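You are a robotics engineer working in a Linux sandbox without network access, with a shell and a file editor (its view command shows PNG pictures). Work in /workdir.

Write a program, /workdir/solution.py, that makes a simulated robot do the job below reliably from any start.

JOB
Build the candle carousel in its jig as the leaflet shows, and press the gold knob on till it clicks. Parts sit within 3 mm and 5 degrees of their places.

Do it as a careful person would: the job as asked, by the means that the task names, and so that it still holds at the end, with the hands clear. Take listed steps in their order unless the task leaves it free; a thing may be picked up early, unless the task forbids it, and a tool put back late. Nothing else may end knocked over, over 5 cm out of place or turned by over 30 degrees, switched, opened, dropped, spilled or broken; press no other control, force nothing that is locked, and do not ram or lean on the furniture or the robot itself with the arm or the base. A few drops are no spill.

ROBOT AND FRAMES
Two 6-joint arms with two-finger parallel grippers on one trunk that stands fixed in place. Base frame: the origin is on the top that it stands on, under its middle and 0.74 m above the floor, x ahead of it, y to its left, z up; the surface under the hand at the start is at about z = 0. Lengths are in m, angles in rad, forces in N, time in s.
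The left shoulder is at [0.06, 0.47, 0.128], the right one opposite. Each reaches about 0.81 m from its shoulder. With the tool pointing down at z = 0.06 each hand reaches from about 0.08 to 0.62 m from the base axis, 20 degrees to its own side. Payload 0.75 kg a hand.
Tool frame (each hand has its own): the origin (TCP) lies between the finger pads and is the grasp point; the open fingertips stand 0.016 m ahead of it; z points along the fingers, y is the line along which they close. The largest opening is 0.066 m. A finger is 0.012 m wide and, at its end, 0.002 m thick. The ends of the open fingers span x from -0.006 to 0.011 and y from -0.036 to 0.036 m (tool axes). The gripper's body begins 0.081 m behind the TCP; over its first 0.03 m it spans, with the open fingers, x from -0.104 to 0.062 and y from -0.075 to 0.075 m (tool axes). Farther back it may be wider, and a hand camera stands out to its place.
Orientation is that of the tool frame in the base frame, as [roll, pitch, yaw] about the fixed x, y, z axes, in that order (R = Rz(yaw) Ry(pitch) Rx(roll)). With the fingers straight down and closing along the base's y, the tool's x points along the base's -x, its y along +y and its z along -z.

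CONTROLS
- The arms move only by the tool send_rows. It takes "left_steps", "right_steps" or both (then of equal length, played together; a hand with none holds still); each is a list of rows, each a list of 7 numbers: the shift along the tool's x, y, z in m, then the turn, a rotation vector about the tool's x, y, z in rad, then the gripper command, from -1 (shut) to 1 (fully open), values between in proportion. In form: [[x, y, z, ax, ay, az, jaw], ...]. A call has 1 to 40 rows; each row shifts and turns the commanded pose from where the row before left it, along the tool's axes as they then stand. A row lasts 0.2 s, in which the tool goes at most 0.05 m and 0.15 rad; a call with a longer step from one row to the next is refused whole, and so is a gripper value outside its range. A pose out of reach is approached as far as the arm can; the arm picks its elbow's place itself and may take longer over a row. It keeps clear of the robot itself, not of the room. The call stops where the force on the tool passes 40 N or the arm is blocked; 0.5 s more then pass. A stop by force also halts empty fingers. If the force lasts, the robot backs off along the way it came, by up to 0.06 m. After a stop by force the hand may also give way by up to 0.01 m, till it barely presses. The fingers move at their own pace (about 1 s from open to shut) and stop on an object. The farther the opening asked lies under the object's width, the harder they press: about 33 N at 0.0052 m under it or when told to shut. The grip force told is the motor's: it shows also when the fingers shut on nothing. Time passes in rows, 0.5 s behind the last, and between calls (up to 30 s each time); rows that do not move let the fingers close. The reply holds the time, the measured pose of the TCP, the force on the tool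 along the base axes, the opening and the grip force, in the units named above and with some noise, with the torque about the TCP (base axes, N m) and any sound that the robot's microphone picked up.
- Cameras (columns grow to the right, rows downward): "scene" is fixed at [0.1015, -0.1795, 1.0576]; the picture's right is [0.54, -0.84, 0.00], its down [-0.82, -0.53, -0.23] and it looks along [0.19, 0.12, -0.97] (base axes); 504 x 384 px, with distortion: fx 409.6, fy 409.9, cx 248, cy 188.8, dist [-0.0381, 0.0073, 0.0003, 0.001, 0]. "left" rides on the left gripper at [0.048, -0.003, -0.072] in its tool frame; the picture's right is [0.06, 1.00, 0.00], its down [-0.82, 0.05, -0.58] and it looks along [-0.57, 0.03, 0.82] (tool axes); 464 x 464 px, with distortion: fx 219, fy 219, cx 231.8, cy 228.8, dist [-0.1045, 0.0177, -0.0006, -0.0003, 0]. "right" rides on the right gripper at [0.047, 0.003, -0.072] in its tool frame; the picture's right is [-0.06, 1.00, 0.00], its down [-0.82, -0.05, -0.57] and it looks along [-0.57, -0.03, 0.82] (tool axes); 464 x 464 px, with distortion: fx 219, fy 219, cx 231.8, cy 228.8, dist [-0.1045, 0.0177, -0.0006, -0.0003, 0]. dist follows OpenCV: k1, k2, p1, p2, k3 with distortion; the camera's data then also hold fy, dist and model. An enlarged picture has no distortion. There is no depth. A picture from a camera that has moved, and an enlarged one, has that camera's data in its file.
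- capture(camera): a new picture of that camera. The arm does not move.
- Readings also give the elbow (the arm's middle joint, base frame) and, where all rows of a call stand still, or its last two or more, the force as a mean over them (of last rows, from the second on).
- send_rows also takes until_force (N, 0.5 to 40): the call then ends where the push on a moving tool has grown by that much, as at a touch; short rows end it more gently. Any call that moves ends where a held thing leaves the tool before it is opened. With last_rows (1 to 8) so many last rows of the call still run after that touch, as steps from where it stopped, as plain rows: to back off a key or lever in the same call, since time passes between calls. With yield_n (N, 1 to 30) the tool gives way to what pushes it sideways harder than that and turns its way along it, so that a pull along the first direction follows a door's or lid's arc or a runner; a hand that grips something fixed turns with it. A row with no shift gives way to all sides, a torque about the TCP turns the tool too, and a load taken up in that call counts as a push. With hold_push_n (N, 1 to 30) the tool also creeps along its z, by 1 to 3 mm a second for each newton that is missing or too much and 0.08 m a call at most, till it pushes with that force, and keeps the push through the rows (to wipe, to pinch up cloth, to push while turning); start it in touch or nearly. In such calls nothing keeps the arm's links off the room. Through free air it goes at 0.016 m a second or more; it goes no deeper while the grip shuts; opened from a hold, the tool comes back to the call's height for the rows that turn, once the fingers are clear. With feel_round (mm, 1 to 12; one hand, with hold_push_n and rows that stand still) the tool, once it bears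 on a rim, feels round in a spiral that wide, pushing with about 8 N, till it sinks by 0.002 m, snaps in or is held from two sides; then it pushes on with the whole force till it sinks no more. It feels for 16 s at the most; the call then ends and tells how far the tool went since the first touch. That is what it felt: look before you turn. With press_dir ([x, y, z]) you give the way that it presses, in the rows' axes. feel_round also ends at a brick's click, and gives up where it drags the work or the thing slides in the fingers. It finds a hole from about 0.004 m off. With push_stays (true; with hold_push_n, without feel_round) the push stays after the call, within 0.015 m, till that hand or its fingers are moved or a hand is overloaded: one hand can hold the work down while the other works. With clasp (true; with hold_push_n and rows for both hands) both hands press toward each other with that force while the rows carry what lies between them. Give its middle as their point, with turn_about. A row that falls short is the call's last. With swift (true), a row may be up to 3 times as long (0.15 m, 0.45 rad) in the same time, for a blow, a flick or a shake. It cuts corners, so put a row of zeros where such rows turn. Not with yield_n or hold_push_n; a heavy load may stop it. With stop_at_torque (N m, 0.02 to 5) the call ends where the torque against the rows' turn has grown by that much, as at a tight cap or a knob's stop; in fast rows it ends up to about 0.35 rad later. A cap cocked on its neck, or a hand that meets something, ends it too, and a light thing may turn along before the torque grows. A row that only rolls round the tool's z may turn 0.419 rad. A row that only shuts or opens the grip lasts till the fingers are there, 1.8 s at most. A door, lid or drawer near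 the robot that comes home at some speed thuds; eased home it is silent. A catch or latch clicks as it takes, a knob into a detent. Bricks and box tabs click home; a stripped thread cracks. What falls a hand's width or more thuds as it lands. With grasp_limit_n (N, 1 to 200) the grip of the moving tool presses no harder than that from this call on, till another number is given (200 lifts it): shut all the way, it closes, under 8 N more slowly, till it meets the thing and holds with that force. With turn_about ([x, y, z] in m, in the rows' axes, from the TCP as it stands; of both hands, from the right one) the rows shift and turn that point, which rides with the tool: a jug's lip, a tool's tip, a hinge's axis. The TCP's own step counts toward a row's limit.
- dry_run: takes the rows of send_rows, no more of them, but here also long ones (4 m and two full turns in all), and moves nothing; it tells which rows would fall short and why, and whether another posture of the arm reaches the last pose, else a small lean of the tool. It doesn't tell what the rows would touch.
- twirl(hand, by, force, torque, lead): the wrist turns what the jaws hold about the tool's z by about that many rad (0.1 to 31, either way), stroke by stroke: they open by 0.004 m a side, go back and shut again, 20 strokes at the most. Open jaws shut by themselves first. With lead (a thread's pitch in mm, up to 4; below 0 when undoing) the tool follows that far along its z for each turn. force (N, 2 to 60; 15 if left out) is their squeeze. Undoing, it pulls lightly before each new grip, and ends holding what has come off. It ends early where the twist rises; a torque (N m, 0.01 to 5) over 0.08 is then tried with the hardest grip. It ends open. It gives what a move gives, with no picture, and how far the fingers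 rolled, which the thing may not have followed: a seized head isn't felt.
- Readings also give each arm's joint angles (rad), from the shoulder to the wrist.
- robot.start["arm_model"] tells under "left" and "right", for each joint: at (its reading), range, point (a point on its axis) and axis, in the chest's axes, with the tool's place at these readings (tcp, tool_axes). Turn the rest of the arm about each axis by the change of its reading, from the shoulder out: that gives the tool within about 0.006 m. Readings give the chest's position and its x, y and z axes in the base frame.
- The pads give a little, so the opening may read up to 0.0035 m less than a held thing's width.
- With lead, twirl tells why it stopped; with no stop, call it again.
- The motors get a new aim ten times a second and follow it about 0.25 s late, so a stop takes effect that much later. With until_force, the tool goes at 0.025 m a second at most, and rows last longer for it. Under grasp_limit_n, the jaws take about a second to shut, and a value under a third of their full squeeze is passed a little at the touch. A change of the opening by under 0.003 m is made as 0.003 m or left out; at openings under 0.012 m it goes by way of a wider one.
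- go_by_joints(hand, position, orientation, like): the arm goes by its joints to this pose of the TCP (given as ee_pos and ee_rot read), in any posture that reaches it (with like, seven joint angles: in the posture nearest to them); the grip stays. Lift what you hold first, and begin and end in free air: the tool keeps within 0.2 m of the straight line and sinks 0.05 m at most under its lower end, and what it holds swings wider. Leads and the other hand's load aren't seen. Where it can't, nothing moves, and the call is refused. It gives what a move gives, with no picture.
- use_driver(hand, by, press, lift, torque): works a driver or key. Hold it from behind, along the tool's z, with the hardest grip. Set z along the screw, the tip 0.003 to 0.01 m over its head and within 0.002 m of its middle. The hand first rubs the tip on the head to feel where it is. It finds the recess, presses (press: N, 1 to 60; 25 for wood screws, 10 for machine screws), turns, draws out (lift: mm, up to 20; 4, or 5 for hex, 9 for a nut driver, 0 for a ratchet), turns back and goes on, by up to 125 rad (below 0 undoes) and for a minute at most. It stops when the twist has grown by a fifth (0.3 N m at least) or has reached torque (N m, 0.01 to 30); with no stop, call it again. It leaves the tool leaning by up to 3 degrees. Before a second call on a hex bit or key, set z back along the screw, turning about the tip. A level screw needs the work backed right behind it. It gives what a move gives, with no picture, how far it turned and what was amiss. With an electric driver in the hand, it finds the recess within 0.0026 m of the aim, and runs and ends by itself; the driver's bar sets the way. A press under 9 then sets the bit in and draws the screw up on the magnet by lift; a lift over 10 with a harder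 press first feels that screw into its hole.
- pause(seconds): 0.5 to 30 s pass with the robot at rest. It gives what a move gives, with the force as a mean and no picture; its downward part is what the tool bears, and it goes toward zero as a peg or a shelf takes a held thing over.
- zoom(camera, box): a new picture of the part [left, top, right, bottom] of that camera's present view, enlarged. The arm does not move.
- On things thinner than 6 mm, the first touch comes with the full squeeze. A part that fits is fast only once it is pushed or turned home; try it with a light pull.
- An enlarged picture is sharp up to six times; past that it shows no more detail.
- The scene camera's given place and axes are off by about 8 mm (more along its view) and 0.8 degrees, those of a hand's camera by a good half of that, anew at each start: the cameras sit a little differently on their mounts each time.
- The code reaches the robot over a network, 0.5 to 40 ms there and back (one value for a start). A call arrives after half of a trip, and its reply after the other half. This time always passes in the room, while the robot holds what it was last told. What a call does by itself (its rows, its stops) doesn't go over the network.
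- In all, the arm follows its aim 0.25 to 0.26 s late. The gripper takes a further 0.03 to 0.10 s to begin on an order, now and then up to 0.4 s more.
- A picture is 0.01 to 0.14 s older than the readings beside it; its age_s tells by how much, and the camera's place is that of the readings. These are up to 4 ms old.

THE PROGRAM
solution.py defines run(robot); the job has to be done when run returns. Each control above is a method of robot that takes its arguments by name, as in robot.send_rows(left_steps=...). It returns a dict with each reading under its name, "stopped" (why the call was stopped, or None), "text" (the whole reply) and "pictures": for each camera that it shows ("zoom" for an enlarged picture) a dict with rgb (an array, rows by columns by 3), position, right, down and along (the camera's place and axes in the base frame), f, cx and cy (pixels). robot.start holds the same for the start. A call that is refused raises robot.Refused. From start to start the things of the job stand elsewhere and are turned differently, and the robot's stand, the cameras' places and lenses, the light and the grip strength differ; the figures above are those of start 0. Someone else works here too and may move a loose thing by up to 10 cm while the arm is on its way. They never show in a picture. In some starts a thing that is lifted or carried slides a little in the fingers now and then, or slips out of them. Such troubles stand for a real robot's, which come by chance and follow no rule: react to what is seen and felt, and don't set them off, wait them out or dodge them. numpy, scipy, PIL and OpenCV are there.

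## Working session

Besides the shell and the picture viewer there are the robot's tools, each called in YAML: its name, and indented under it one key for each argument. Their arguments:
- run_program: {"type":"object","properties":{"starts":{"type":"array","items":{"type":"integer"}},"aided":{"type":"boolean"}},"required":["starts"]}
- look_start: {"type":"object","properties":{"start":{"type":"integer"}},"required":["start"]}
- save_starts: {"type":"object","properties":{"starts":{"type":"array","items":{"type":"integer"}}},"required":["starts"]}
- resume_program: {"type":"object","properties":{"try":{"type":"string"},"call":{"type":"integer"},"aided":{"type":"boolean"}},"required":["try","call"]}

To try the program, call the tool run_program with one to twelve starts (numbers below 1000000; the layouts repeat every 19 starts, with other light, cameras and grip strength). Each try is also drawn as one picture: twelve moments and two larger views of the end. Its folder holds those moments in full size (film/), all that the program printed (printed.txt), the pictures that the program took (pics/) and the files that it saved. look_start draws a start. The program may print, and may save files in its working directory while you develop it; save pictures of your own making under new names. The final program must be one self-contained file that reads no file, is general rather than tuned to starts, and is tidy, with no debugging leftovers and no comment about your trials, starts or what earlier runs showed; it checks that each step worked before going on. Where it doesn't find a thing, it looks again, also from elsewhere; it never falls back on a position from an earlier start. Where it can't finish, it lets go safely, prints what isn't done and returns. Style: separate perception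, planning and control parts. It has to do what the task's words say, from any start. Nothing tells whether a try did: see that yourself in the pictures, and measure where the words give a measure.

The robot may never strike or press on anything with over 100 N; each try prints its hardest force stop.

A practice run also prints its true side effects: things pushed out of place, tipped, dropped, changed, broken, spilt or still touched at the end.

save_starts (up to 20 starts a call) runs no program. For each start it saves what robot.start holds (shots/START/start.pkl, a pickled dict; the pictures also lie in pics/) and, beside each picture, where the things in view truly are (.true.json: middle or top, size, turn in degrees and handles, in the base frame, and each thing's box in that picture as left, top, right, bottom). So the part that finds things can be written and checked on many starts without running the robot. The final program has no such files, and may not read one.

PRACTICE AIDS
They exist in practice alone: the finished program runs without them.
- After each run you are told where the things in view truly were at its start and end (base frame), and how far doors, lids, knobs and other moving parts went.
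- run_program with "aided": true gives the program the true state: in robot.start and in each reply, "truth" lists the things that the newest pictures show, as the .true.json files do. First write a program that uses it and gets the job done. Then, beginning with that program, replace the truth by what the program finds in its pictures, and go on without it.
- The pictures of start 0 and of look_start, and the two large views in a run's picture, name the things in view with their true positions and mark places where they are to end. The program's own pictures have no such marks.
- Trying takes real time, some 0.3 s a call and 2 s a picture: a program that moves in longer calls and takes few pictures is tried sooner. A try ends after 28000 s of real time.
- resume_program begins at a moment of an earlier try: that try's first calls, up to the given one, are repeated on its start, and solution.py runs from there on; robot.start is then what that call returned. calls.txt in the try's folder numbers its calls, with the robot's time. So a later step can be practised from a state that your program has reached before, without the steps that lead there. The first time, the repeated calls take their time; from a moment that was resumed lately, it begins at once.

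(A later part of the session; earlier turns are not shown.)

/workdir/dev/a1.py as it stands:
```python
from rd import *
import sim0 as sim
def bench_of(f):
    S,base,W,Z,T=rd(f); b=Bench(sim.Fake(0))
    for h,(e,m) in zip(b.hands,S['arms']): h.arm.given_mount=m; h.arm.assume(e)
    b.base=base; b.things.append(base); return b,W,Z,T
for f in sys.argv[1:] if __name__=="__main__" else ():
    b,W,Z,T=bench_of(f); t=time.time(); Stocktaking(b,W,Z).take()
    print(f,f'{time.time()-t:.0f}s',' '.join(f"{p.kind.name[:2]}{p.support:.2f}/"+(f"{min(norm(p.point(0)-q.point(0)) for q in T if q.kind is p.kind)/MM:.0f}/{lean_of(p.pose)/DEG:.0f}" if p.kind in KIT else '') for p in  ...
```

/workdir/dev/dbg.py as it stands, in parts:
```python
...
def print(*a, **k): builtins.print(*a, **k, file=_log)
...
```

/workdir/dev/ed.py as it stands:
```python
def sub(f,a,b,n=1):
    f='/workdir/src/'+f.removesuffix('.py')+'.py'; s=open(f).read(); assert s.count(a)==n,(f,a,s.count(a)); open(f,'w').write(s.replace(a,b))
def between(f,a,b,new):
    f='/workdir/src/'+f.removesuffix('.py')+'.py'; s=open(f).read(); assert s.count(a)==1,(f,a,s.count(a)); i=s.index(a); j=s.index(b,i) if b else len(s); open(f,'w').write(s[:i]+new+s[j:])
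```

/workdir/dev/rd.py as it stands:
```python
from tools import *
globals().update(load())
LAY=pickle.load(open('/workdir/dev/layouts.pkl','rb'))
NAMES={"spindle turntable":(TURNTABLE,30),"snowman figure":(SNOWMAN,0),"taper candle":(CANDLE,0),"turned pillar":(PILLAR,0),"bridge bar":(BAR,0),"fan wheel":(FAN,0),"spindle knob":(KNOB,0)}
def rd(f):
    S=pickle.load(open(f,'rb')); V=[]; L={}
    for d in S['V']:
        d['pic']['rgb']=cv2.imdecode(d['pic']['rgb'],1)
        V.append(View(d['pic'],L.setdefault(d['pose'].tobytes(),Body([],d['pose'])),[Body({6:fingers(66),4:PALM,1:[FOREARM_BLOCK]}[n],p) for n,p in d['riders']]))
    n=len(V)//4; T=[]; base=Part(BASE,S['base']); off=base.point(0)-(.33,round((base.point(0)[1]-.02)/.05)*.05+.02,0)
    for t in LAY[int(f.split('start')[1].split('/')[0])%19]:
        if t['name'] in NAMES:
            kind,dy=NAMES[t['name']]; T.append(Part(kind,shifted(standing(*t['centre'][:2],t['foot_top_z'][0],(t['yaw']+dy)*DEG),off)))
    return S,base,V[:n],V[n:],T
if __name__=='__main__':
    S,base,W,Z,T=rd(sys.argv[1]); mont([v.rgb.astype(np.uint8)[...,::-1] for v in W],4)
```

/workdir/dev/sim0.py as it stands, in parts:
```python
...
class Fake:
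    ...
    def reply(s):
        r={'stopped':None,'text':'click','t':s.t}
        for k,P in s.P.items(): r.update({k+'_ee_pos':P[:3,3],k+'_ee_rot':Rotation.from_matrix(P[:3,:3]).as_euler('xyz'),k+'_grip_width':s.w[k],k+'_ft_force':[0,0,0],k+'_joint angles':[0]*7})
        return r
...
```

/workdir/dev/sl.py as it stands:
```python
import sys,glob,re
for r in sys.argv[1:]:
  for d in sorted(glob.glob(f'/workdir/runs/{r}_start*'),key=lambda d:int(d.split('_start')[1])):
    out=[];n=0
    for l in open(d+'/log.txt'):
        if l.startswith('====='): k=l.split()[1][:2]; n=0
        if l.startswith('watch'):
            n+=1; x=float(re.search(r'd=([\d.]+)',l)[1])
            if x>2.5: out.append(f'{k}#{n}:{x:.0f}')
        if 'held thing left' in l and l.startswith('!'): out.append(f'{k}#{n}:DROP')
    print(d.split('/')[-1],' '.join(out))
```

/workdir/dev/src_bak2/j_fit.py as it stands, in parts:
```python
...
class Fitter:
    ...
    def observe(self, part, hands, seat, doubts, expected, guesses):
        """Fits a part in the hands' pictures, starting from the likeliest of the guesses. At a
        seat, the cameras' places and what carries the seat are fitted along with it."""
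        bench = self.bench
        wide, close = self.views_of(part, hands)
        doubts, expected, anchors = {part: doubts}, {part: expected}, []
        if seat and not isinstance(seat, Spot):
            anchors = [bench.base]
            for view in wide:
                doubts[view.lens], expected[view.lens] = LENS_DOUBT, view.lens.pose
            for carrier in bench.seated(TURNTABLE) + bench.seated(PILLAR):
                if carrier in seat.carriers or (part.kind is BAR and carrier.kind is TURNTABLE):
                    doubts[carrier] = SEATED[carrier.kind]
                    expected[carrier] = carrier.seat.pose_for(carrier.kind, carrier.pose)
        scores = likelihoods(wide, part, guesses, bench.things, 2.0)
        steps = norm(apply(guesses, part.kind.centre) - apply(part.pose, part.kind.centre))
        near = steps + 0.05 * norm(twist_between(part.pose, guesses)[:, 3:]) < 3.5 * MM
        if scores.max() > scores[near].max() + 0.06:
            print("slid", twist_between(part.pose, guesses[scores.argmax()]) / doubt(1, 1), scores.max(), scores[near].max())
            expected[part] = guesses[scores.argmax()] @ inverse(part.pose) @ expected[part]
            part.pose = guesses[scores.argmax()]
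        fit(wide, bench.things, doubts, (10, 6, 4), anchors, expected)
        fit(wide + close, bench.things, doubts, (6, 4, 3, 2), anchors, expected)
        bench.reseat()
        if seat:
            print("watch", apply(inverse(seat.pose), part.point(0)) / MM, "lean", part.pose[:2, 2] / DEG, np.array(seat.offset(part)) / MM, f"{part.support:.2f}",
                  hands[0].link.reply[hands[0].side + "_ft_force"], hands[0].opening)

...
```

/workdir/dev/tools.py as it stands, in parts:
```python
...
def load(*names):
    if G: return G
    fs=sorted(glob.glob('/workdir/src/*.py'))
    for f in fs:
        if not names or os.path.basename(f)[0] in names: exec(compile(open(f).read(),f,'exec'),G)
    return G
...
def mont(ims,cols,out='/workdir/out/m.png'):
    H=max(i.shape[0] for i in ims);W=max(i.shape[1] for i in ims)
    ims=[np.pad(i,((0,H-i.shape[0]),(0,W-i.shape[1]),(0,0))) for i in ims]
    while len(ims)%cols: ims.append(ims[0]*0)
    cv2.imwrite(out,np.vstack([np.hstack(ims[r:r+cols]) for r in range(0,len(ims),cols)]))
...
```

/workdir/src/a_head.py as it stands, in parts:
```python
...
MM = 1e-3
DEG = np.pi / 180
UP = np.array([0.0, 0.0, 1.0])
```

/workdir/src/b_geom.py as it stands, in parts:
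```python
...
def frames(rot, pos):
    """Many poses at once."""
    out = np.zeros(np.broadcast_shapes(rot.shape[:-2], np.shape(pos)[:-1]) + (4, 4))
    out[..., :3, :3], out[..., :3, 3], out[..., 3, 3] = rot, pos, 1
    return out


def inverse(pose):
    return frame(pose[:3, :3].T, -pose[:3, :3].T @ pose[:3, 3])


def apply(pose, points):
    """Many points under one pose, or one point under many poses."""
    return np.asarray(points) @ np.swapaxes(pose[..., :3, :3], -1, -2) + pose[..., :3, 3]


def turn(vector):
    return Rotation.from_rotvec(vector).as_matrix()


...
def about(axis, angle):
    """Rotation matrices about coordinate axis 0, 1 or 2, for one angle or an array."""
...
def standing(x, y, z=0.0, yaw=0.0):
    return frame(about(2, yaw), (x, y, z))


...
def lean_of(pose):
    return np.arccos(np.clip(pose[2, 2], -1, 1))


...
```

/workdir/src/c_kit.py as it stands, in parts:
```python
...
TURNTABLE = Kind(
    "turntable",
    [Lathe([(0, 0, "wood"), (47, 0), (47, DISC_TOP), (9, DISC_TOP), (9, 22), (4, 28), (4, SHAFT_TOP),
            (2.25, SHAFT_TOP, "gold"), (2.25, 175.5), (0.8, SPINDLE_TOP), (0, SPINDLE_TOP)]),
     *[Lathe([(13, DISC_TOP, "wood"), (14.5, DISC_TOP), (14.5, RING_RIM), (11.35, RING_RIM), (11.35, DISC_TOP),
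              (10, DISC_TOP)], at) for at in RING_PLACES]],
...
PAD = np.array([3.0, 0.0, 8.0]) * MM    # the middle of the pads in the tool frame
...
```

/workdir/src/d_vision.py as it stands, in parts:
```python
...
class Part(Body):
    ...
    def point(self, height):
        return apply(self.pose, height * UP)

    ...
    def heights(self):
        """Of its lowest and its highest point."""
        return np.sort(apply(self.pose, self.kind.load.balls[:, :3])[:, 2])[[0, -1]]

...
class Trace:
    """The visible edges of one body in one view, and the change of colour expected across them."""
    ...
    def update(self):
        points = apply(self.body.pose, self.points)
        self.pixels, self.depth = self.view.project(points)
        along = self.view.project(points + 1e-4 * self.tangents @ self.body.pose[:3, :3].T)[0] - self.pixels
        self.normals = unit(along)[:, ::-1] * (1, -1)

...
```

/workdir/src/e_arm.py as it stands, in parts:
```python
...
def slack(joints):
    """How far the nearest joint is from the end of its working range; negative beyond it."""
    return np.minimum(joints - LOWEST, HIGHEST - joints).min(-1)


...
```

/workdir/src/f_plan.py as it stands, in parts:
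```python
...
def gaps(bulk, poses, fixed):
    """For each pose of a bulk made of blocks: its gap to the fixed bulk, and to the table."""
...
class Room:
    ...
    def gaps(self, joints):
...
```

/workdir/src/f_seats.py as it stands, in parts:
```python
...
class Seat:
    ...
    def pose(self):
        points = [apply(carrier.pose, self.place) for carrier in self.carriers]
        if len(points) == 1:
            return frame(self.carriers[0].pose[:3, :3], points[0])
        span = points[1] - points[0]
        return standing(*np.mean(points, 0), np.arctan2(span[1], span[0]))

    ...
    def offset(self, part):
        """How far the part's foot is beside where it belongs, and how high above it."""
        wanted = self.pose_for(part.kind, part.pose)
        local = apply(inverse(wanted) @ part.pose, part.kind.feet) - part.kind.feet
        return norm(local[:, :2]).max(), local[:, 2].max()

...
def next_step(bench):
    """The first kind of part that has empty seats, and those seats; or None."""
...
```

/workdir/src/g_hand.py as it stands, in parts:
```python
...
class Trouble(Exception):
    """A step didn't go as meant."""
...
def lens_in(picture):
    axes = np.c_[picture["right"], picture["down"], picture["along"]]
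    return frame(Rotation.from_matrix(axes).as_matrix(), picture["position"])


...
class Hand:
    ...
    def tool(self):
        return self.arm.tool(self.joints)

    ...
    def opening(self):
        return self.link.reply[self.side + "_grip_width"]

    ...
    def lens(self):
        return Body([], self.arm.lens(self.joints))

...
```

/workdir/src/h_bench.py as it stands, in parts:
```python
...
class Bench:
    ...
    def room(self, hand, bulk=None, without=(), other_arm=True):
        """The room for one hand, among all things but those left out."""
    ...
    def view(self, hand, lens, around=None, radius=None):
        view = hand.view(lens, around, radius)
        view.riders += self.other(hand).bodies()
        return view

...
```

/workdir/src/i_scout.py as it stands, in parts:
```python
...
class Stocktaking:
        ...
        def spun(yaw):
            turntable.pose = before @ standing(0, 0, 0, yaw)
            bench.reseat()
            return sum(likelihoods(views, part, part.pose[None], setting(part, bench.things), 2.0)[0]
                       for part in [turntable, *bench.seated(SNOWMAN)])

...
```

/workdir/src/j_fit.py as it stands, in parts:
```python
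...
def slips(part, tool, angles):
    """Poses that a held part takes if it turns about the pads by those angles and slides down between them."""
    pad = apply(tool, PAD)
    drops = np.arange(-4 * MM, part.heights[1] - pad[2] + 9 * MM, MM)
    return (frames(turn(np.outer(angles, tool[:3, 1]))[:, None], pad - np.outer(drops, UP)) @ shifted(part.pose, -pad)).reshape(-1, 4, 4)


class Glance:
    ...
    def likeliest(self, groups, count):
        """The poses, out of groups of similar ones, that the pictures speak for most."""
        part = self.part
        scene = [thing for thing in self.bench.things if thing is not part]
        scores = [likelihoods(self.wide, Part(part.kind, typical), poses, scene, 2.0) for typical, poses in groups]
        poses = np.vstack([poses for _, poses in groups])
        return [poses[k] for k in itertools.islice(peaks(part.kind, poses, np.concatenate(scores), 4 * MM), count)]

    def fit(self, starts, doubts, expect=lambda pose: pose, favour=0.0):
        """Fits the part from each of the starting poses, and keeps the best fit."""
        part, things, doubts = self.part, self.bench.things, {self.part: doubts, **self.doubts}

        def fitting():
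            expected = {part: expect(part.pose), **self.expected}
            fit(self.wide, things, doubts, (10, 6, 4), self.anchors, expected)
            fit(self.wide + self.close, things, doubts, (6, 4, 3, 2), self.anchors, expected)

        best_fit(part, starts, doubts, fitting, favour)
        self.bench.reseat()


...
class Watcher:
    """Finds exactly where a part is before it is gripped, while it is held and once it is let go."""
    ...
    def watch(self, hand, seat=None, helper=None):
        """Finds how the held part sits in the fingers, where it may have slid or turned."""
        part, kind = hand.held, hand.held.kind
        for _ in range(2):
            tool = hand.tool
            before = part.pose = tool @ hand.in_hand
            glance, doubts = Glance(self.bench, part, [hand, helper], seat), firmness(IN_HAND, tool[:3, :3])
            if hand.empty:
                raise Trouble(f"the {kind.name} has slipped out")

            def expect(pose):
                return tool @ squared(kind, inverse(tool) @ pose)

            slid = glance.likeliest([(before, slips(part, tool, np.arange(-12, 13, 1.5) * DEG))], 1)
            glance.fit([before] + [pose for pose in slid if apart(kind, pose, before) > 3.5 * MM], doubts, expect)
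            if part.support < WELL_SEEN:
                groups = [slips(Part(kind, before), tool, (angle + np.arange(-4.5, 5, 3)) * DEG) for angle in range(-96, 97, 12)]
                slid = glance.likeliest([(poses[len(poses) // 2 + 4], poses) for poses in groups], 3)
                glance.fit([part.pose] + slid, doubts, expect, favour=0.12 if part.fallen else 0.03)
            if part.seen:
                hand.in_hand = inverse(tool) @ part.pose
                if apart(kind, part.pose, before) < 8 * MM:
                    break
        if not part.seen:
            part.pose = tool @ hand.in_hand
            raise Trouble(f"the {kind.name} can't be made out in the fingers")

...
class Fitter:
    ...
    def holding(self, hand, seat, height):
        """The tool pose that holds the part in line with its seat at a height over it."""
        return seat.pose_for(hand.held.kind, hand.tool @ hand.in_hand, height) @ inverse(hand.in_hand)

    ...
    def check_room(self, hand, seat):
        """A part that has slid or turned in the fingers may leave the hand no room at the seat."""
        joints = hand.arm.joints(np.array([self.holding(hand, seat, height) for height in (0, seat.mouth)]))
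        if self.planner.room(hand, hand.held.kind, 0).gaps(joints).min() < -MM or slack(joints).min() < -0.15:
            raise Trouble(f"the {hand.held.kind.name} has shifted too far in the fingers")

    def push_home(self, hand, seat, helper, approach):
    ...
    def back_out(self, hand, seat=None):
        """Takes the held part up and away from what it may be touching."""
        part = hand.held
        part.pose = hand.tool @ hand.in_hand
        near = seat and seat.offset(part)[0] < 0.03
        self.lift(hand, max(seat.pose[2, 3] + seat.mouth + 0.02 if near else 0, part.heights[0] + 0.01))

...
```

```bash
cd /workdir/dev; cat tools.py | cut -c1-200; cat > rw.py <<'E'
"""replay of watch from saved pictures"""
from a1 import *
import json
def pic(d,n):
    f=glob.glob(f'{d}/pics/{n:03d}_*.json')[0]; p=json.load(open(f)); p['rgb']=cv2.imread(f[:-4]+'png')[...,::-1].copy(); return p
def put(b,h,p,w):
    P=lens_in(p)@inverse(h.arm.given_mount); b.link.reply=dict(b.link.reply)
    b.link.reply.update({h.side+'_ee_pos':P[:3,3],h.side+'_ee_rot':Rotation.from_matrix(P[:3,:3]).as_euler('xyz'),h.side+'_grip_width':w})
def over(views,part,things):
    ims=[]
    for v in views:
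        im=v.rgb.astype(np.uint8)[...,::-1].copy(); t=Trace(v,part,things)
        for p in t.pixels: cv2.circle(im,tuple(int(x) for x in p*16),14,(255,0,255),-1,cv2.LINE_AA,4)
        ims.append(im)
    return ims
if __name__=='__main__':
    d='/workdir/runs/036_start70'; b,W,Z,T=bench_of(d+'/round0106.pkl' if 0 else sorted(glob.glob(d+'/round*'))[0]); L,R=b.hands
    put(b,R,pic(d,185),.0068); part=Part(TURNTABLE,standing(.0942,.16595,.02912,-107*DEG)); b.things.append(part)
    R.held,R.in_hand=part,inverse(R.tool)@part.pose; ih=R.in_hand; print('pad in part',apply(inverse(ih),PAD)/MM)
    for nums,helper in (((189,190,191,192,193),L),((201,202,203,204),None),((205,206,207,208),None)):
        R.in_hand=ih; P=[pic(d,n) for n in nums]; put(b,R,P[0],.0039)
        if helper: put(b,L,P[1],.066)
        it=itertools.cycle(P); b.link.picture=lambda *a:next(it); t=time.time()
        try: Watcher(b).watch(R,seats_for(b,TURNTABLE)[0] if 0 else (next_step(b)[1][0] if helper else None),helper)
        except Trouble as e: print(e)
        print(f'{part.support:.2f}',part.point(0)/MM,lean_of(part.pose)/DEG,'pad',apply(inverse(R.in_hand),PAD)/MM,f'{time.time()-t:.0f}s')
        if helper: ims=over([b.view(h,h.lens()) for h in (R,L)],part,b.things)
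    mont(ims,2)
E
ls ../runs/036_start70/pics | egrep "^(19[4-9]|20[0-9]|21[0-9])_.*png" | tr '\n' ' '
```

```text
import pickle,sys,os,glob,time,json
G={}
def load(*names):
    if G: return G
    fs=sorted(glob.glob('/workdir/src/*.py'))
    for f in fs:
        if not names or os.path.basename(f)[0] in names: exec(compile(open(f).read(),f,'exec'),G)
    return G
import numpy as np,cv2
np.set_printoptions(precision=2,suppress=True,linewidth=200)
def camT(p):
    M=np.eye(4);R=np.c_[p['right'],p['down'],p['along']];u,_,v=np.linalg.svd(R);M[:3,:3]=u@v;M[:3,3]=p['position'];return M
def overlay(view,traces,sc=2,found=True):
    im=cv2.resize(view.rgb.astype(np.uint8)[...,::-1],None,fx=sc,fy=sc,interpolation=cv2.INTER_CUBIC).copy()
    for t in traces:
        if t.view is not view: continue
        t.update()
        ok=(np.abs(t.misses()[0])<1.2)&(t.weight>.1) if hasattr(t,'found') and found else np.ones(len(t.pixels),bool)
        for p,o,pl in zip(t.pixels,ok,t.plain):
            cv2.circle(im,tuple(int(x) for x in ((p+.5)*sc-.5)*16),int(16*max(1,sc*.6)),((255,255,0) if pl else (255,0,0)) if o else (255,0,255),-1,cv2.LINE_AA,4)
    return im
def mont(ims,cols,out='/workdir/out/m.png'):
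    H=max(i.shape[0] for i in ims);W=max(i.shape[1] for i in ims)
    ims=[np.pad(i,((0,H-i.shape[0]),(0,W-i.shape[1]),(0,0))) for i in ims]
    while len(ims)%cols: ims.append(ims[0]*0)
    cv2.imwrite(out,np.vstack([np.hstack(ims[r:r+cols]) for r in range(0,len(ims),cols)]))
def logpics(run):
    return [e for e in pickle.load(open(f'/workdir/runs/{run}/log.pkl','rb')) if e['tag']=='pic']
def runpic(run,n):
    f=glob.glob(f'/workdir/runs/{run}/pics/{n}*.png')[0]
    p={k:(np.array(v) if isinstance(v,list) else v) for k,v in json.load(open(f[:-4]+'.json')).items()}
    p['rgb']=cv2.imread(f)[...,::-1].copy();return p
def adjust(groups,make,P,keys,reaches=(4,3,2,2,2),sig=1.0):
    """groups: list of (views,scene,[bodies using the shape]); refines P[keys] jointly with poses"""
    from scipy.spatial import cKDTree
    g=G
    for reach in reaches:
        A=np.eye(len(keys))/sig**2;b=np.zeros(len(keys))
        sol=make(P); per=[make({**P,k:P[k]+1e-3}) for k in keys]
        for views,scene,bodies in groups:
            for bd in bodies: bd.solids=sol
            trs=g['fit'](views,scene,(reach,))
            free=list({id(v.lens):v.lens for v in views}.values())+list(scene); free=[f for f in free if f.doubt is not None]
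            n=6*len(free); H=np.zeros((n+len(keys),)*2); h=np.zeros(n+len(keys))
            for i,f in enumerate(free): H[6*i:6*i+6,6*i:6*i+6]=np.diag(f.doubt**-2.)
            for t in trs:
                miss,slope,pts=t.misses(); w=t.weight/(1+(miss/(reach/2.5))**2)**2
                J=np.zeros((len(miss),len(h)))
                for f,sg in((t.body,1),(t.view.lens,-1)):
                    if f in free: i=free.index(f);J[:,6*i:6*i+6]=sg*np.c_[slope,np.cross(pts-f.pose[:3,3],slope)]
                if t.body in bodies:
                    eye=g['apply'](g['inverse'](t.body.pose),t.view.eye); sp=5*max(np.linalg.norm(eye),.08)/t.view.focal[0]
                    E=lambda S:np.vstack([s.edges(eye,sp)[0] for s in S if s.traced])
                    p0=E(sol); p0=p0[cKDTree(p0).query(t.points)[1]]
                    for j,S in enumerate(per):
                        p1=E(S); d=p1[cKDTree(p1).query(p0)[1]]-p0; d[np.linalg.norm(d,axis=1)>2e-5]=0
                        J[:,n+j]=((d@t.body.pose[:3,:3].T)*slope).sum(1)/1e-3
                H+=J.T@(J*w[:,None]);h+=J.T@(w*miss)
            K=np.linalg.solve(H[:n,:n],H[:n,n:]).T
            A+=H[n:,n:]-K@H[:n,n:]; b+=h[n:]-K@h[:n]
        d=np.linalg.solve(A,b)
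        for k,x in zip(keys,d): P[k]+=x
    sd=np.sqrt(np.diag(np.linalg.inv(A)))
    print(' '.join(f'{k}={P[k]:.2f}({s:.2f})' for k,s in zip(keys,sd)))
    for views,scene,bodies in groups:
        for bd in bodies: bd.solids=make(P)
COL=[(200,0,0),(0,140,0),(0,0,220),(0,160,200),(180,0,180),(120,120,120),(0,0,0),(200,200,0)]
def plot(series,w=500,h=260,title='',dots=False,lim=None):
    im=np.full((h,w,3),255,np.uint8)
    X=np.concatenate([np.asarray(s[0],float) for s in series]);Y=np.concatenate([np.asarray(s[1],float) for s in series])
    x0,x1,y0,y1=lim or (X.min(),X.max(),Y.min(),Y.max())
    f=lambda x,y:np.c_[35+(np.asarray(x)-x0)/(x1-x0+1e-12)*(w-45),h-18-(np.asarray(y)-y0)/(y1-y0+1e-12)*(h-35)].astype(np.int32)
    for ax,(a,b) in enumerate(((x0,x1),(y0,y1))):
        st=10**np.floor(np.log10((b-a)/3+1e-12)); st*=[1,2,5,10][np.searchsorted([1,2,5,10],(b-a)/9/st)]
        for t in np.arange(np.ceil(a/st),b/st+1e-9)*st:
            p=f([t,t],[y0,y1]) if ax==0 else f([x0,x1],[t,t]); cv2.line(im,tuple(map(int,p[0])),tuple(map(int,p[1])),(225,225,225))
            cv2.putText(im,f'{t:g}',(int(p[0][0])-8,h-4) if ax==0 else (2,int(p[0][1])+4),0,.35,(0,0,0))
    for i,s in enumerate(series):
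        if dots:
            for p in f(*s[:2]): cv2.circle(im,tuple(map(int,p)),2,COL[i%8],-1)
        else: cv2.polylines(im,[f(*s[:2])],False,COL[i%8],1,cv2.LINE_AA)
    cv2.putText(im,title,(40,12),0,.45,(0,0,0)); return im
194_right.png 196_left.png 197_zoom.png 198_zoom.png 199_zoom.png 204_right.png 205_zoom.png 206_right.png 207_zoom.png 211_right.png 212_zoom.png 213_right.png 214_zoom.png 216_right.png 217_zoom.png 218_right.png 219_zoom.png 
```

```bash
cd /workdir/dev; sed -i 's/((201,202,203,204),None),((205,206,207,208),None)/((204,205),None),((216,217),None)/' rw.py; python3 rw.py
```

```text
pad in part [ -2.31   1.2  115.8 ]
the turntable can't be made out in the fingers
0.17 [326.9  -79.79  88.85] 0.42739682569228443 pad [ -2.31   1.2  115.8 ] 16s
0.37 [435.56 -16.96 205.71] 90.54718830275272 pad [ -9.95  -3.38 126.37] 2s
0.39 [426.18 -22.09 290.17] 91.56353558876147 pad [ -5.63  -0.85 115.14] 2s
```

View /workdir/out/m.png

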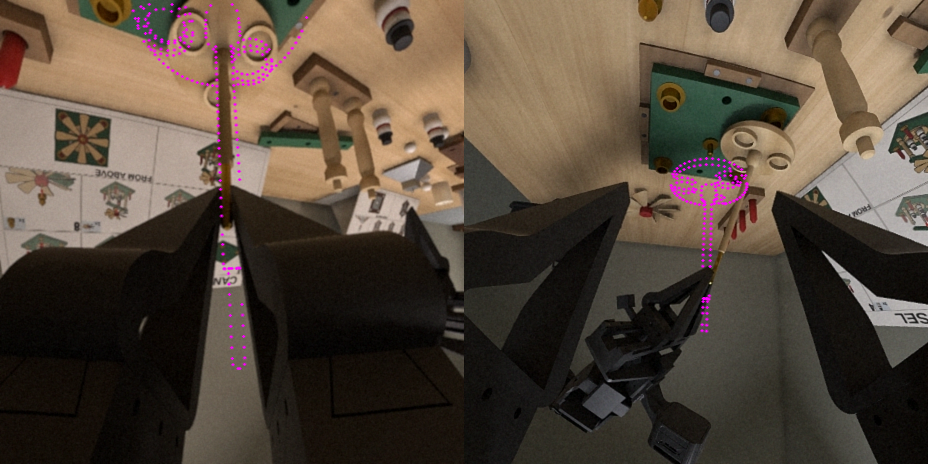

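```bash
cd /workdir/dev; grep -n "def shifted" -A6 ../src/b_geom.py; grep -n "def frames" -A8 ../src/b_geom.py; grep -n "def raised" -A4 ../src/b_geom.py; grep -n "^TURNTABLE" -B1 -A12 ../src/c_kit.py | cut -c1-170; python3 sl.py 027 028 033 036 2>/dev/null | tail -30 | cut -c1-170
```

```text
65:def shifted(pose, shift):
66-    return frame(pose[:3, :3], pose[:3, 3] + shift)
67-
68-
69-def nudged(pose, twist):
70-    """The pose shifted and turned about its own origin, both along the outer axes."""
71-    return frame(turn(twist[3:]) @ pose[:3, :3], pose[:3, 3] + twist[:3])
13:def frames(rot, pos):
14-    """Many poses at once."""
15-    out = np.zeros(np.broadcast_shapes(rot.shape[:-2], np.shape(pos)[:-1]) + (4, 4))
16-    out[..., :3, :3], out[..., :3, 3], out[..., 3, 3] = rot, pos, 1
17-    return out
18-
19-
20-def inverse(pose):
21-    return frame(pose[:3, :3].T, -pose[:3, :3].T @ pose[:3, 3])
60-
61:TURNTABLE = Kind(
62-    "turntable",
63-    [Lathe([(0, 0, "wood"), (47, 0), (47, DISC_TOP), (9, DISC_TOP), (9, 22), (4, 28), (4, SHAFT_TOP),
64-            (2.25, SHAFT_TOP, "gold"), (2.25, 175.5), (0.8, SPINDLE_TOP), (0, SPINDLE_TOP)]),
65-     *[Lathe([(13, DISC_TOP, "wood"), (14.5, DISC_TOP), (14.5, RING_RIM), (11.35, RING_RIM), (11.35, DISC_TOP),
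66-              (10, DISC_TOP)], at) for at in RING_PLACES]],
67-    Bulk(disc(47, 0, RING_RIM), rod(9, 8, 28) + rod(4, 28, SHAFT_TOP) + rod(2.6, SHAFT_TOP, SPINDLE_TOP), pitch=0.1),
68-    Bulk(disc(47, 0, RING_RIM) + post(4, RING_RIM, SPINDLE_TOP)),
69-    marks={"wood": (20, 50, 85, 120), "gold": (148, 158, 168)}, period=120, lying=105,
70-    heights=(118,), tilts=(45, 55, 35, 62), spare=(60, 90), widths=(8, 8))
71-
72:TURNTABLE.fallen = Kind("turntable", [], TURNTABLE.load, marks={
73-    "wood": [*itertools.product((-25, 25), (-25, 25), (4,)), 20, 70], "gold": (148, 158, 168)})
74-
75-SNOWMAN = Kind(
76-    "snowman",
77-    [Lathe([(0, 0, "white"), (11, 0), (11, 9.4), (12.85, 14.9), (12.7, 19.9), (11.25, 23.3), (8.9, 27, "red"), (10.1, 27),
78-            (10.1, 31), (9.1, 31, "white"), (10, 35.5), (9.1, 39), (7.3, 42, "black"), (10.5, 42), (10.5, 44),
79-            (7.15, 44), (7.15, 55), (6.2, 56), (0, 56)])],
80-    Bulk([], rod(12.9, 0, 27) + rod(10.5, 27, 44) + rod(7.5, 44, 56)),
81-    Bulk(post(11.5, 0, 44) + post(7, 44, 56)),
82-    count=3, marks={"white": (10, 20, 35), "black": (47, 53)}, lying=95,
83-    heights=(35, 43), tilts=(45, 38, 52, 30, 20), widths=(18, 21))
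84-
027_start41 kn#1:6
027_start42 ca#1:3 ca#1:3
027_start44 sn#1:3 ca#1:6 ca#2:6
027_start45 tu#3:3 ca#1:4
027_start46 sn#1:7 ca#1:3 ca#1:3
027_start47 ca#1:9 pi#1:4
027_start48 ca#1:4 ca#1:3 kn#1:5
027_start49 ca#1:5 ca#2:5 ca#1:3
028_start18 ca#1:4 ca#1:4 pi#2:3 fa#1:11
028_start19 tu#2:3 ca#1:3 ca#1:3 fa#1:12 fa#2:3
028_start20 fa#0:DROP
028_start23 ca#1:3
028_start24 sn#1:4 ca#1:3
028_start33 sn#1:DROP ca#1:4
033_start3 tu#1:52 tu#2:4 sn#2:3 ca#1:4 ca#3:4 ca#4:4 pi#1:131
033_start5 sn#1:3 kn#1:5
033_start8 ca#1:4 ca#2:4 pi#2:4
033_start10 sn#1:3 ca#1:24 ca#4:3 ca#5:3 ca#6:3 ca#7:3 pi#1:10 pi#1:3 pi#2:3
036_start69 tu#4:3 ca#1:3 ca#2:4
036_start70 tu#2:81 tu#3:28 ca#2:3 ca#3:4 ca#4:4 ca#1:3 pi#1:3 fa#1:3 fa#1:DROP fa#2:5 kn#7:3
036_start71 ca#3:3 ca#4:3 ca#5:4 ca#6:4 ca#8:5 ca#9:5
036_start72 ca#1:5 ca#1:3 ca#7:3
036_start73 ca#4:4 ba#1:3
036_start74 ca#3:4
```

```bash
cd /workdir/dev; python3 - <<'E'
from ed import *
between('j_fit.py','def slips(part, tool, angles):','class Glance:','''def slips(part, tool, angle, stretch):
    """Poses that a held part takes if it slides down between the pads and turns about them by
    roughly the angle; in groups of similar ones, each of which spans that many mm."""
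    pad, down = apply(tool, PAD), -UP if part.fallen else -part.pose[:3, 2]
    drops = np.arange(-4 * MM, part.heights[1] - pad[2] + 9 * MM, MM)
    turned = frames(turn(np.outer(angle + np.arange(-6, 7, 1.5) * DEG, tool[:3, 1]))[:, None], pad)
    return [(turned @ frames(part.pose[:3, :3], part.pose[:3, 3] - pad + np.outer(some, down))).reshape(-1, 4, 4)
            for some in np.array_split(drops, len(drops) // stretch + 1)]


''')
E
sed -n 17,32p ../src/j_fit.py
```

```text
def slips(part, tool, angle, stretch):
    """Poses that a held part takes if it slides down between the pads and turns about them by
    roughly the angle; in groups of similar ones, each of which spans that many mm."""
    pad, down = apply(tool, PAD), -UP if part.fallen else -part.pose[:3, 2]
    drops = np.arange(-4 * MM, part.heights[1] - pad[2] + 9 * MM, MM)
    turned = frames(turn(np.outer(angle + np.arange(-6, 7, 1.5) * DEG, tool[:3, 1]))[:, None], pad)
    return [(turned @ frames(part.pose[:3, :3], part.pose[:3, 3] - pad + np.outer(some, down))).reshape(-1, 4, 4)
            for some in np.array_split(drops, len(drops) // stretch + 1)]


class Glance:
    """Pictures of one part from one hand or both. At a seat, the cameras' places and what
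    carries the seat are fitted along with the part."""

    def __init__(self, bench, part, hands, seat):
```

```bash
cd /workdir/dev; python3 - <<'E'
from ed import *
between('j_fit.py','def slips(part, tool, angle, stretch):','class Glance:','''def slips(part, tool, most):
    """Poses that a held part takes if it slides down between the pads, by columns, and turns about them, by rows."""
    pad, down = apply(tool, PAD), -UP if part.fallen else -part.pose[:3, 2]
    drops = np.arange(-4 * MM, part.heights[1] - pad[2] + 9 * MM, MM)
    turns = turn(np.outer(np.arange(-most, most + DEG, 1.5 * DEG), tool[:3, 1]))
    return frames(turns[:, None], pad) @ frames(part.pose[:3, :3], part.point(0) - pad + np.outer(drops, down))


def blocks(poses):
    """Cuts a table of poses into groups of similar ones; each comes with its middle one."""
    for rows in np.array_split(poses, len(poses) // 8 + 1):
        for block in np.array_split(rows, rows.shape[1] // 20 + 1, axis=1):
            yield block[len(block) // 2, block.shape[1] // 2], block.reshape(-1, 4, 4)


''')
sub('j_fit.py','slid = glance.likeliest([(before, slips(part, tool, np.arange(-12, 13, 1.5) * DEG))], 1)','slid = glance.likeliest([(before, slips(part, tool, 12 * DEG).reshape(-1, 4, 4))], 1)')
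sub('j_fit.py','''                groups = [slips(Part(kind, before), tool, (angle + np.arange(-4.5, 5, 3)) * DEG) for angle in range(-96, 97, 12)]
                slid = glance.likeliest([(poses[len(poses) // 2 + 4], poses) for poses in groups], 3)
''','''                slid = glance.likeliest(list(blocks(slips(Part(kind, before), tool, 99 * DEG))), 3)
''')
E
python3 rw.py
```

```text
pad in part [ -2.31   1.2  115.8 ]
0.42 [381.4  -48.3   46.38] 19.761638649642922 pad [  3.67   4.13 170.07] 12s
0.40 [ 195.16 -157.16  114.44] 55.021754344789244 pad [ -5.16  -0.75 181.95] 3s
0.50 [ 198.95 -154.62  187.11] 53.2161369854791 pad [ -4.66  -0.5  181.38] 2s
```

View /workdir/out/m.png

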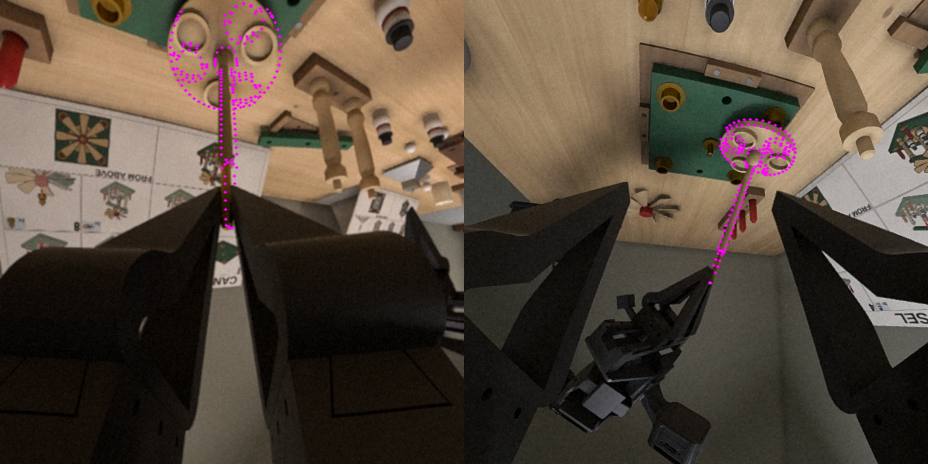

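```bash
cd /workdir/dev; cat ../src/f_seats.py
```

```text
# ======================================================================================
# Planning: grips and seats
# ======================================================================================

HEADINGS = np.arange(0, 360, 7.5) * DEG
APPROACH = 45 * MM       # the hand comes and goes by this much along its fingers
ENTRY_SLACK = 9 * MM     # room beside each finger on the way in
EXIT_SLACK = 4 * MM      # and on the way out
LEAST_GAP = 4 * MM

Move = collections.namedtuple("Move", "hand part tool opening merit seat")


class Seat:
    """Where a part belongs: on its carrier, or midway between two. On its way down it passes
    gates, each given as its height over the seat and the play there (mm); the first is the mouth."""

    def __init__(self, carriers, place, gates):
        self.carriers, self.place, self.gates = carriers, np.array(place) * MM, np.array(gates) * MM
        self.mouth = self.gates[0, 0]

    @property
    def pose(self):
        points = [apply(carrier.pose, self.place) for carrier in self.carriers]
        if len(points) == 1:
            return frame(self.carriers[0].pose[:3, :3], points[0])
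        span = points[1] - points[0]
        return standing(*np.mean(points, 0), np.arctan2(span[1], span[0]))

    @property
    def up(self):
        return self.pose[:3, 2]

    def pose_for(self, kind, pose, height=0.0):
        """The nearest to a part's pose that is in line with the seat at this height over it."""
        seat = self.pose
        if kind is BAR:
            rot = seat[:3, :3] @ about(2, np.pi * (seat[:3, 0] @ pose[:3, 0] < 0))
        else:
            rot = swing(pose[:3, 2], seat[:3, 2]) @ pose[:3, :3]
        return frame(rot, seat[:3, 3] + height * self.up)

    def offset(self, part):
        """How far the part's foot is beside where it belongs, and how high above it."""
        wanted = self.pose_for(part.kind, part.pose)
        local = apply(inverse(wanted) @ part.pose, part.kind.feet) - part.kind.feet
        return norm(local[:, :2]).max(), local[:, 2].max()

    def holds(self, part, lax=1):
        beside, above = self.offset(part)
        lean = lean_of(inverse(self.pose) @ part.pose)
        return beside < 2.5 * MM * lax and abs(above) < 2 * MM * lax and lean < 3.5 * DEG * lax

    def engages(self, part):
        """Whether the part is in or on the seat, if not yet home."""
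        beside, above = self.offset(part)
        return beside < 4 * MM and -6 * MM < above < self.mouth and lean_of(part.pose) < 20 * DEG


class Spot(Seat):
    """A free place on the table, where a part can be set down for a new grip."""

    up = UP

    def __init__(self, pose):
        super().__init__([Body([], pose)], (0, 0, 0), [(6, 4)])


def leaflet_steps(bench):
    """Each step as a kind of part and its seats, made once the steps before it are done."""
    base = bench.base
    yield TURNTABLE, [Seat([base], (0, 0, WASHER_TOP), [(PIN_TOP - WASHER_TOP, 1.0)])]
    turntable, = bench.seated(TURNTABLE)
    yield SNOWMAN, [Seat([turntable], (*at, DISC_TOP), [(RING_RIM - DISC_TOP, 0.5)]) for at in RING_PLACES]
    yield CANDLE, [Seat([base], (*at, CUP_FLOOR), [(CUP_RIM - CUP_FLOOR, 0.4)]) for at in CUP_PLACES]
    yield PILLAR, [Seat([base], (*at, BASE_TOP - PILLAR_FOOT), [(PILLAR_FOOT, 0.5)]) for at in PILLAR_PLACES]
    above_pillars = WASHER_TOP - (BASE_TOP - PILLAR_FOOT + PILLAR_HEAD)
    yield BAR, [Seat(bench.seated(PILLAR), (0, 0, PILLAR_HEAD),
                     [(above_pillars + SPINDLE_TOP, 1.5), (above_pillars + SHAFT_TOP, 0.7), (PILLAR_TOP - PILLAR_HEAD, 0.8)])]
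    yield FAN, [Seat([turntable], (0, 0, SHAFT_TOP), [(SPINDLE_TOP - SHAFT_TOP, 0.8)])]
    yield KNOB, [Seat([turntable], (0, 0, SHAFT_TOP + HUB_TOP), [(SPINDLE_TOP - SHAFT_TOP - HUB_TOP, 0.8)])]


def next_step(bench):
    """The first kind of part that has empty seats, and those seats; or None."""
    for kind, seats in leaflet_steps(bench):
        taken = [part.seat.pose[:3, 3] for part in bench.seated(kind)]
        empty = [seat for seat in seats if all(norm(seat.pose[:3, 3] - place) > 0.01 for place in taken)]
        if empty:
            return kind, empty
    return None


def backed(tools, distance):
    return tools @ frames(np.eye(3), -np.multiply.outer(distance, UP))


def raised(tools, height):
    return frames(np.eye(3), np.multiply.outer(height, UP)) @ tools


class Grip:
    """A tool pose in the frame of a part that it grips, and how much it is liked. A skew grip
    turns the part as the fingers shut, and needs more room beside them."""

    def __init__(self, at, tilt, liking, skew=0.0, short=0.0):
        tool = frame(about(0, skew) @ tool_at(at, 0.0, tilt)[:3, :3], at)
        self.tool, self.liking, self.beside = backed(tool, short) @ frame(pos=-PAD), liking, 9 * MM * abs(skew)


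def low_grip(kind, height, tilt, liking, skew=0.0):
    """A grip in which the fingertips clear the table that the part lies on."""
    axis = apply(kind.tipped(kind.lying), height * UP)[2]
    return Grip(height * UP, tilt, liking, skew, max(11.5 * MM - axis, 0))


@functools.cache
def grips_on(kind):
    """The usual grips on a part. One that has fallen over is gripped more squarely."""
    shifts = np.array([0, -25, 25, -50, 50, -75, 75]) * MM if kind is BAR else (0,)
    return ([Grip((shift, 0, height), tilt, -0.3 * rank - 0.6 * level - 800 * shift ** 2)
             for rank, tilt in enumerate(kind.tilts) for level, height in enumerate(kind.heights) for shift in shifts]
            + [low_grip(kind, kind.heights[0], tilt, -1 - tilt) for tilt in np.radians([55, 62, 70, 80, 95, 110]) if kind.lying])


@functools.cache
def rescue_grips(kind):
    """More grips for a fallen part that is hard to get at."""
    skews = min(35 * DEG, 25 * MM / kind.height) * np.array([0, -0.5, 0.5, -1, 1])
    return [low_grip(kind, height, tilt, -3 * abs(skew), skew) for height in (*kind.heights, *kind.spare) if kind.lying
            for tilt in np.radians(range(45, 140, 15)) for skew in skews]


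def turns_of(kind):
    """The turns about its axis under which a part is gripped and seated alike."""
    return frames(about(2, np.array([0, np.pi]) if kind is BAR else HEADINGS), 0)


def lift_of(kind):
    """How high a part is lifted straight up: clear of a rack, a seat or low neighbours."""
    return 30 * MM if kind in (PILLAR, TURNTABLE) else 45 * MM


def ease(joints):
    """How well an arm makes fine moves in these postures: best with the elbow bent, the
    forearm sloping down and the wrist not rolled."""
    droop = joints[:, 1] + joints[:, 2] - np.pi / 2
    return (np.minimum(joints[:, 2] - 1, 0) / 0.3 + np.clip(droop - 0.25, -0.3, 0) / 0.25
            - np.abs(joints[:, 3:]) @ (0.4, 0, 0.1))


def hover_of(kind):
    """How high over its seat's mouth a part waits; a long one may hang lower than it was gripped."""
    return np.clip(kind.height - min(kind.heights) + 3 * MM, 22 * MM, 45 * MM)


class Planner:
    """Chooses which hand takes which part to which seat, and with what grip."""

    def __init__(self, bench, least_gap=LEAST_GAP, entry_slack=ENTRY_SLACK, least_slack=0.03, whim=0.0):
        """The whim is how much chance has a say, so that a plan that failed isn't made again."""
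        self.bench, self.least_gap, self.entry_slack = bench, least_gap, entry_slack
        self.least_slack, self.whim = least_slack, whim

    def room(self, hand, kind, beside, without=()):
        bulk = hand_bulk(round(min(kind.width + 2 * beside, FULL_OPENING) / MM))
        return self.bench.room(hand, bulk, without, other_arm=False)

    def easiest(self, room, stages):
        """The merit and the first stage of the alternative that does best at its worst stage
        (tool poses by stage and alternative). Room to spare and an easy posture count."""
        joints = room.arm.joints(np.array(stages))
        spare = slack(joints).min(0)
        gap = np.where(spare > self.least_slack, FAR, -1.0)
        for stage in joints:
            able = gap > self.least_gap
            beside, below = room.gaps(stage[able]).T
            gap[able] = np.minimum(gap[able], np.where(below > MM, beside, -1))
        merit = (np.minimum(gap, 0.016) / 0.008 + np.minimum(spare, 0.25) / 0.2 + ease(joints[0])
                 + DICE.normal(0, self.whim, len(gap)))
        merit[gap <= self.least_gap] = -np.inf
        return merit.max(), stages[0][merit.argmax()]

    def picking(self, room, part, grip):
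        tools = part.pose @ turns_of(part.kind) @ grip
        return self.easiest(room, [tools, backed(tools, APPROACH), raised(tools, 70 * MM), raised(tools, 35 * MM),
                                   backed(tools, APPROACH / 2), raised(backed(tools, APPROACH), 25 * MM)])

    def placing(self, room, kind, seat, grip):
        tools = seat.pose @ turns_of(kind) @ grip
        return self.easiest(room, [tools, raised(tools, seat.mouth / 2), raised(tools, seat.mouth + hover_of(kind)),
                                   backed(tools, APPROACH / 2), backed(tools, APPROACH)])

    def ways_to_pick(self, parts, keys):
        """For each key (hand, grip) that works: its merit, part and tool pose."""
        ways, room = {}, functools.cache(self.room)
        for part, (hand, grip) in itertools.product(parts, keys):
            merit, tool = self.picking(room(hand, part.kind, self.entry_slack + grip.beside, (part,)), part, grip.tool)
            if merit + grip.liking > ways.get((hand, grip), [-np.inf])[0]:
                ways[hand, grip] = merit + grip.liking, part, tool
        return ways

    def ways_to_place(self, kind, seats, keys, without=()):
        """For each key that works: its merit and seat."""
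        ways, rooms = {}, {hand: self.room(hand, kind, EXIT_SLACK, without) for hand in self.bench.hands}
        for seat, (hand, grip) in itertools.product(seats, keys):
            merit = self.placing(rooms[hand], kind, seat, grip.tool)[0]
            if merit > ways.get((hand, grip), [-np.inf])[0]:
                ways[hand, grip] = merit, seat
        return ways

    def keys(self, kind, grips=grips_on):
        return list(itertools.product(self.bench.hands, grips(kind)))

    def move(self, kind, seats):
        """The next move: straight to the hardest of the seats, while there is most room; or
        else to a spot from where a seat can be reached; or None. A stray goes first."""
        parts, strays = self.bench.loose(kind), [part for part in self.bench.strays() if part.kind is kind][:1]
        if not parts:
            raise Trouble(f"a {kind.name} is nowhere to be seen")
        seats = [seat for seat in seats if strays and seat.engages(strays[0])] or seats
        picks = self.ways_to_pick(strays or parts, self.keys(kind))
        moves = [self.best(picks, self.ways_to_place(kind, [seat], picks, strays)) for seat in seats]
        if any(moves):
            return min(filter(None, moves), key=lambda move: move.merit)
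        placings = self.ways_to_place(kind, seats, self.keys(kind), strays)
        return (self.relay(kind, picks, placings, Planner(self.bench))
                or self.relay(kind, self.ways_to_rescue(strays or parts), placings, Planner(self.bench)))

    def ways_to_rescue(self, parts):
        """The best few of the further ways to pick up one of the parts that have fallen over."""
        ways = self.ways_to_pick([part for part in parts if part.fallen], self.keys(parts[0].kind, rescue_grips))
        return dict(sorted(ways.items(), key=lambda way: -way[1][0])[:8])

    def ways_to_take(self, part):
        return self.ways_to_pick([part], self.keys(part.kind)) or self.ways_to_rescue([part])

    def set_aside(self, part):
        return self.relay(part.kind, self.ways_to_take(part), self.keys(part.kind), Planner(self.bench))

    def make_room(self, part):
        """A move that sets aside one of the neighbours, seated or not, that hem a part in; or None."""
        bench = self.bench
        near = sorted((other for other in bench.parts() if other is not part and not bench.bears(other)),
                      key=lambda other: norm((other.middle - part.middle)[:2]))[:6]
        for others in itertools.chain(itertools.combinations(near, 1), itertools.combinations(near, 2)):
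            if Planner(bench.without(others), self.least_gap, self.entry_slack).ways_to_take(part):
                if move := next(filter(None, map(self.set_aside, others)), None):
                    part.hemmed_in = True
                    return move
        return None

    def best(self, picks, placings):
        both = [key for key in picks if key in placings]
        if not both:
            return None
        hand, grip = key = max(both, key=lambda key: picks[key][0] + placings[key][0])
        _, part, tool = picks[key]
        return Move(hand, part, tool, part.kind.width + 2 * (self.entry_slack + grip.beside), *placings[key])

    def relay(self, kind, picks, placings, later):
        """A move to the spot that best suits both the first grip and the second, which the
        later planner judges; or None. The part is stood up if that can be done."""
        for lean in kind.rests if picks and placings else ():
            found = []
            for spot in later.bench.free_spots(kind, lean)[:100]:
                down = self.ways_to_place(kind, [spot], picks)
                onward = down and later.ways_to_pick([Part(kind, spot.pose)], placings)
                if onward:
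                    found.append((min(max(way[0] for way in ways.values()) for ways in (onward, down)), down))
                if len(found) >= 6:
                    break
            if found:
                return self.best(picks, max(found, key=lambda pair: pair[0])[1])
        return None

    def move_aside(self, kind):
        """If the carousel, as it grows, would hem this kind's part in: a move to a better spot."""
        future, parts, keys = self.bench.without([]), self.bench.loose(kind), self.keys(kind)
        if not parts or next_step(future)[0] is kind:
            return None
        while (step := next_step(future))[0] is not kind:
            future.things = ([thing for thing in future.things if thing.seat or thing.kind is not step[0]]
                             + [Part(step[0], seat.pose, seat) for seat in step[1]])
        later = Planner(future, 15 * MM)
        if later.ways_to_pick(parts, keys):
            return None
        return self.relay(kind, self.ways_to_pick(parts, keys), Planner(future).ways_to_place(kind, step[1], keys), later)
```

```bash
cd /workdir/dev; python3 - <<'E'
from ed import *
sub('j_fit.py','''                slid = glance.likeliest(list(blocks(slips(Part(kind, before), tool, 99 * DEG))), 3)
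                glance.fit([part.pose] + slid, doubts, expect, favour=0.12 if part.fallen else 0.03)
''','''                slid = glance.likeliest(list(blocks(slips(Part(kind, before), tool, 99 * DEG))), 3)
                slid = [glance.spun(pose) for pose in slid] if kind is TURNTABLE else slid
                glance.fit([part.pose] + slid, doubts, expect, favour=0.12 if part.fallen else 0.03)
''')
sub('j_fit.py','''    def fit(self, starts, doubts, expect=lambda pose: pose, favour=0.0):''','''    def spun(self, pose):
        """The pose turned about the part's axis as the pictures speak for most."""
        poses = pose @ frames(about(2, np.arange(-0.5, 0.5, 0.05) * self.part.kind.period), 0)
        return self.likeliest([(each, each[None]) for each in poses], 1)[0]

    def fit(self, starts, doubts, expect=lambda pose: pose, favour=0.0):''')
sub('j_fit.py','''        """A part that has slid or turned in the fingers may leave the hand no room at the seat."""
        joints = hand.arm.joints(np.array([self.holding(hand, seat, height) for height in (0, seat.mouth)]))
        if self.planner.room(hand, hand.held.kind, 0).gaps(joints).min() < -MM or slack(joints).min() < -0.15:
            raise Trouble(f"the {hand.held.kind.name} has shifted too far in the fingers")
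''','''        """A part that has slid or turned in the fingers may hang beside the seat, or leave the hand no room there."""
        part = hand.held
        astray = seat.offset(part)[0] > 12 * MM and part.heights[0] < seat.pose[2, 3] + seat.mouth
        joints = hand.arm.joints(np.array([self.holding(hand, seat, height) for height in (0, seat.mouth)]))
        if astray or self.planner.room(hand, part.kind, 0).gaps(joints).min() < -MM or slack(joints).min() < -0.15:
            raise Trouble(f"the {part.kind.name} has shifted too far in the fingers")
''')
sub('j_fit.py','near = seat and seat.offset(part)[0] < 0.03\n','near = seat and seat.offset(part)[0] < 0.03 + part.kind.radius\n')
E
grep -n "period" ../src/c_kit.py | cut -c1-160; python3 rw.py
```

```text
19:    period               the turn after which it looks the same; 0 if it is round
27:    def __init__(self, name, solids, bulk, load=None, count=1, marks=(), period=0,
32:        self.period, self.fallen, self.rests = period * DEG, self, sorted({0, lying * DEG})
69:    marks={"wood": (20, 50, 85, 120), "gold": (148, 158, 168)}, period=120, lying=105,
110:    marks={"green": list(itertools.product((-81, -35, 35, 81), (-8, 8), (9,)))}, period=180, levels=(0, 10),
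137:REST = Kind("rest", REST_BLOCKS, Bulk(REST_BLOCKS, pitch=0.012), period=180, marks={
145:    marks={"white": [(-96 + 0.672 * z, y, z) for z in (6, 60, 130) for y in (-203, -100, 0, 100, 203)]}, period=20)
pad in part [ -2.31   1.2  115.8 ]
0.68 [381.13 -48.48  46.83] 19.736744269147547 pad [  0.31   5.32 169.54] 9s
0.40 [ 195.16 -157.16  114.44] 55.021754344796804 pad [ -5.05  -1.28 181.95] 3s
0.50 [ 198.95 -154.62  187.11] 53.21613698546839 pad [ -4.66   0.48 181.38] 3s
```

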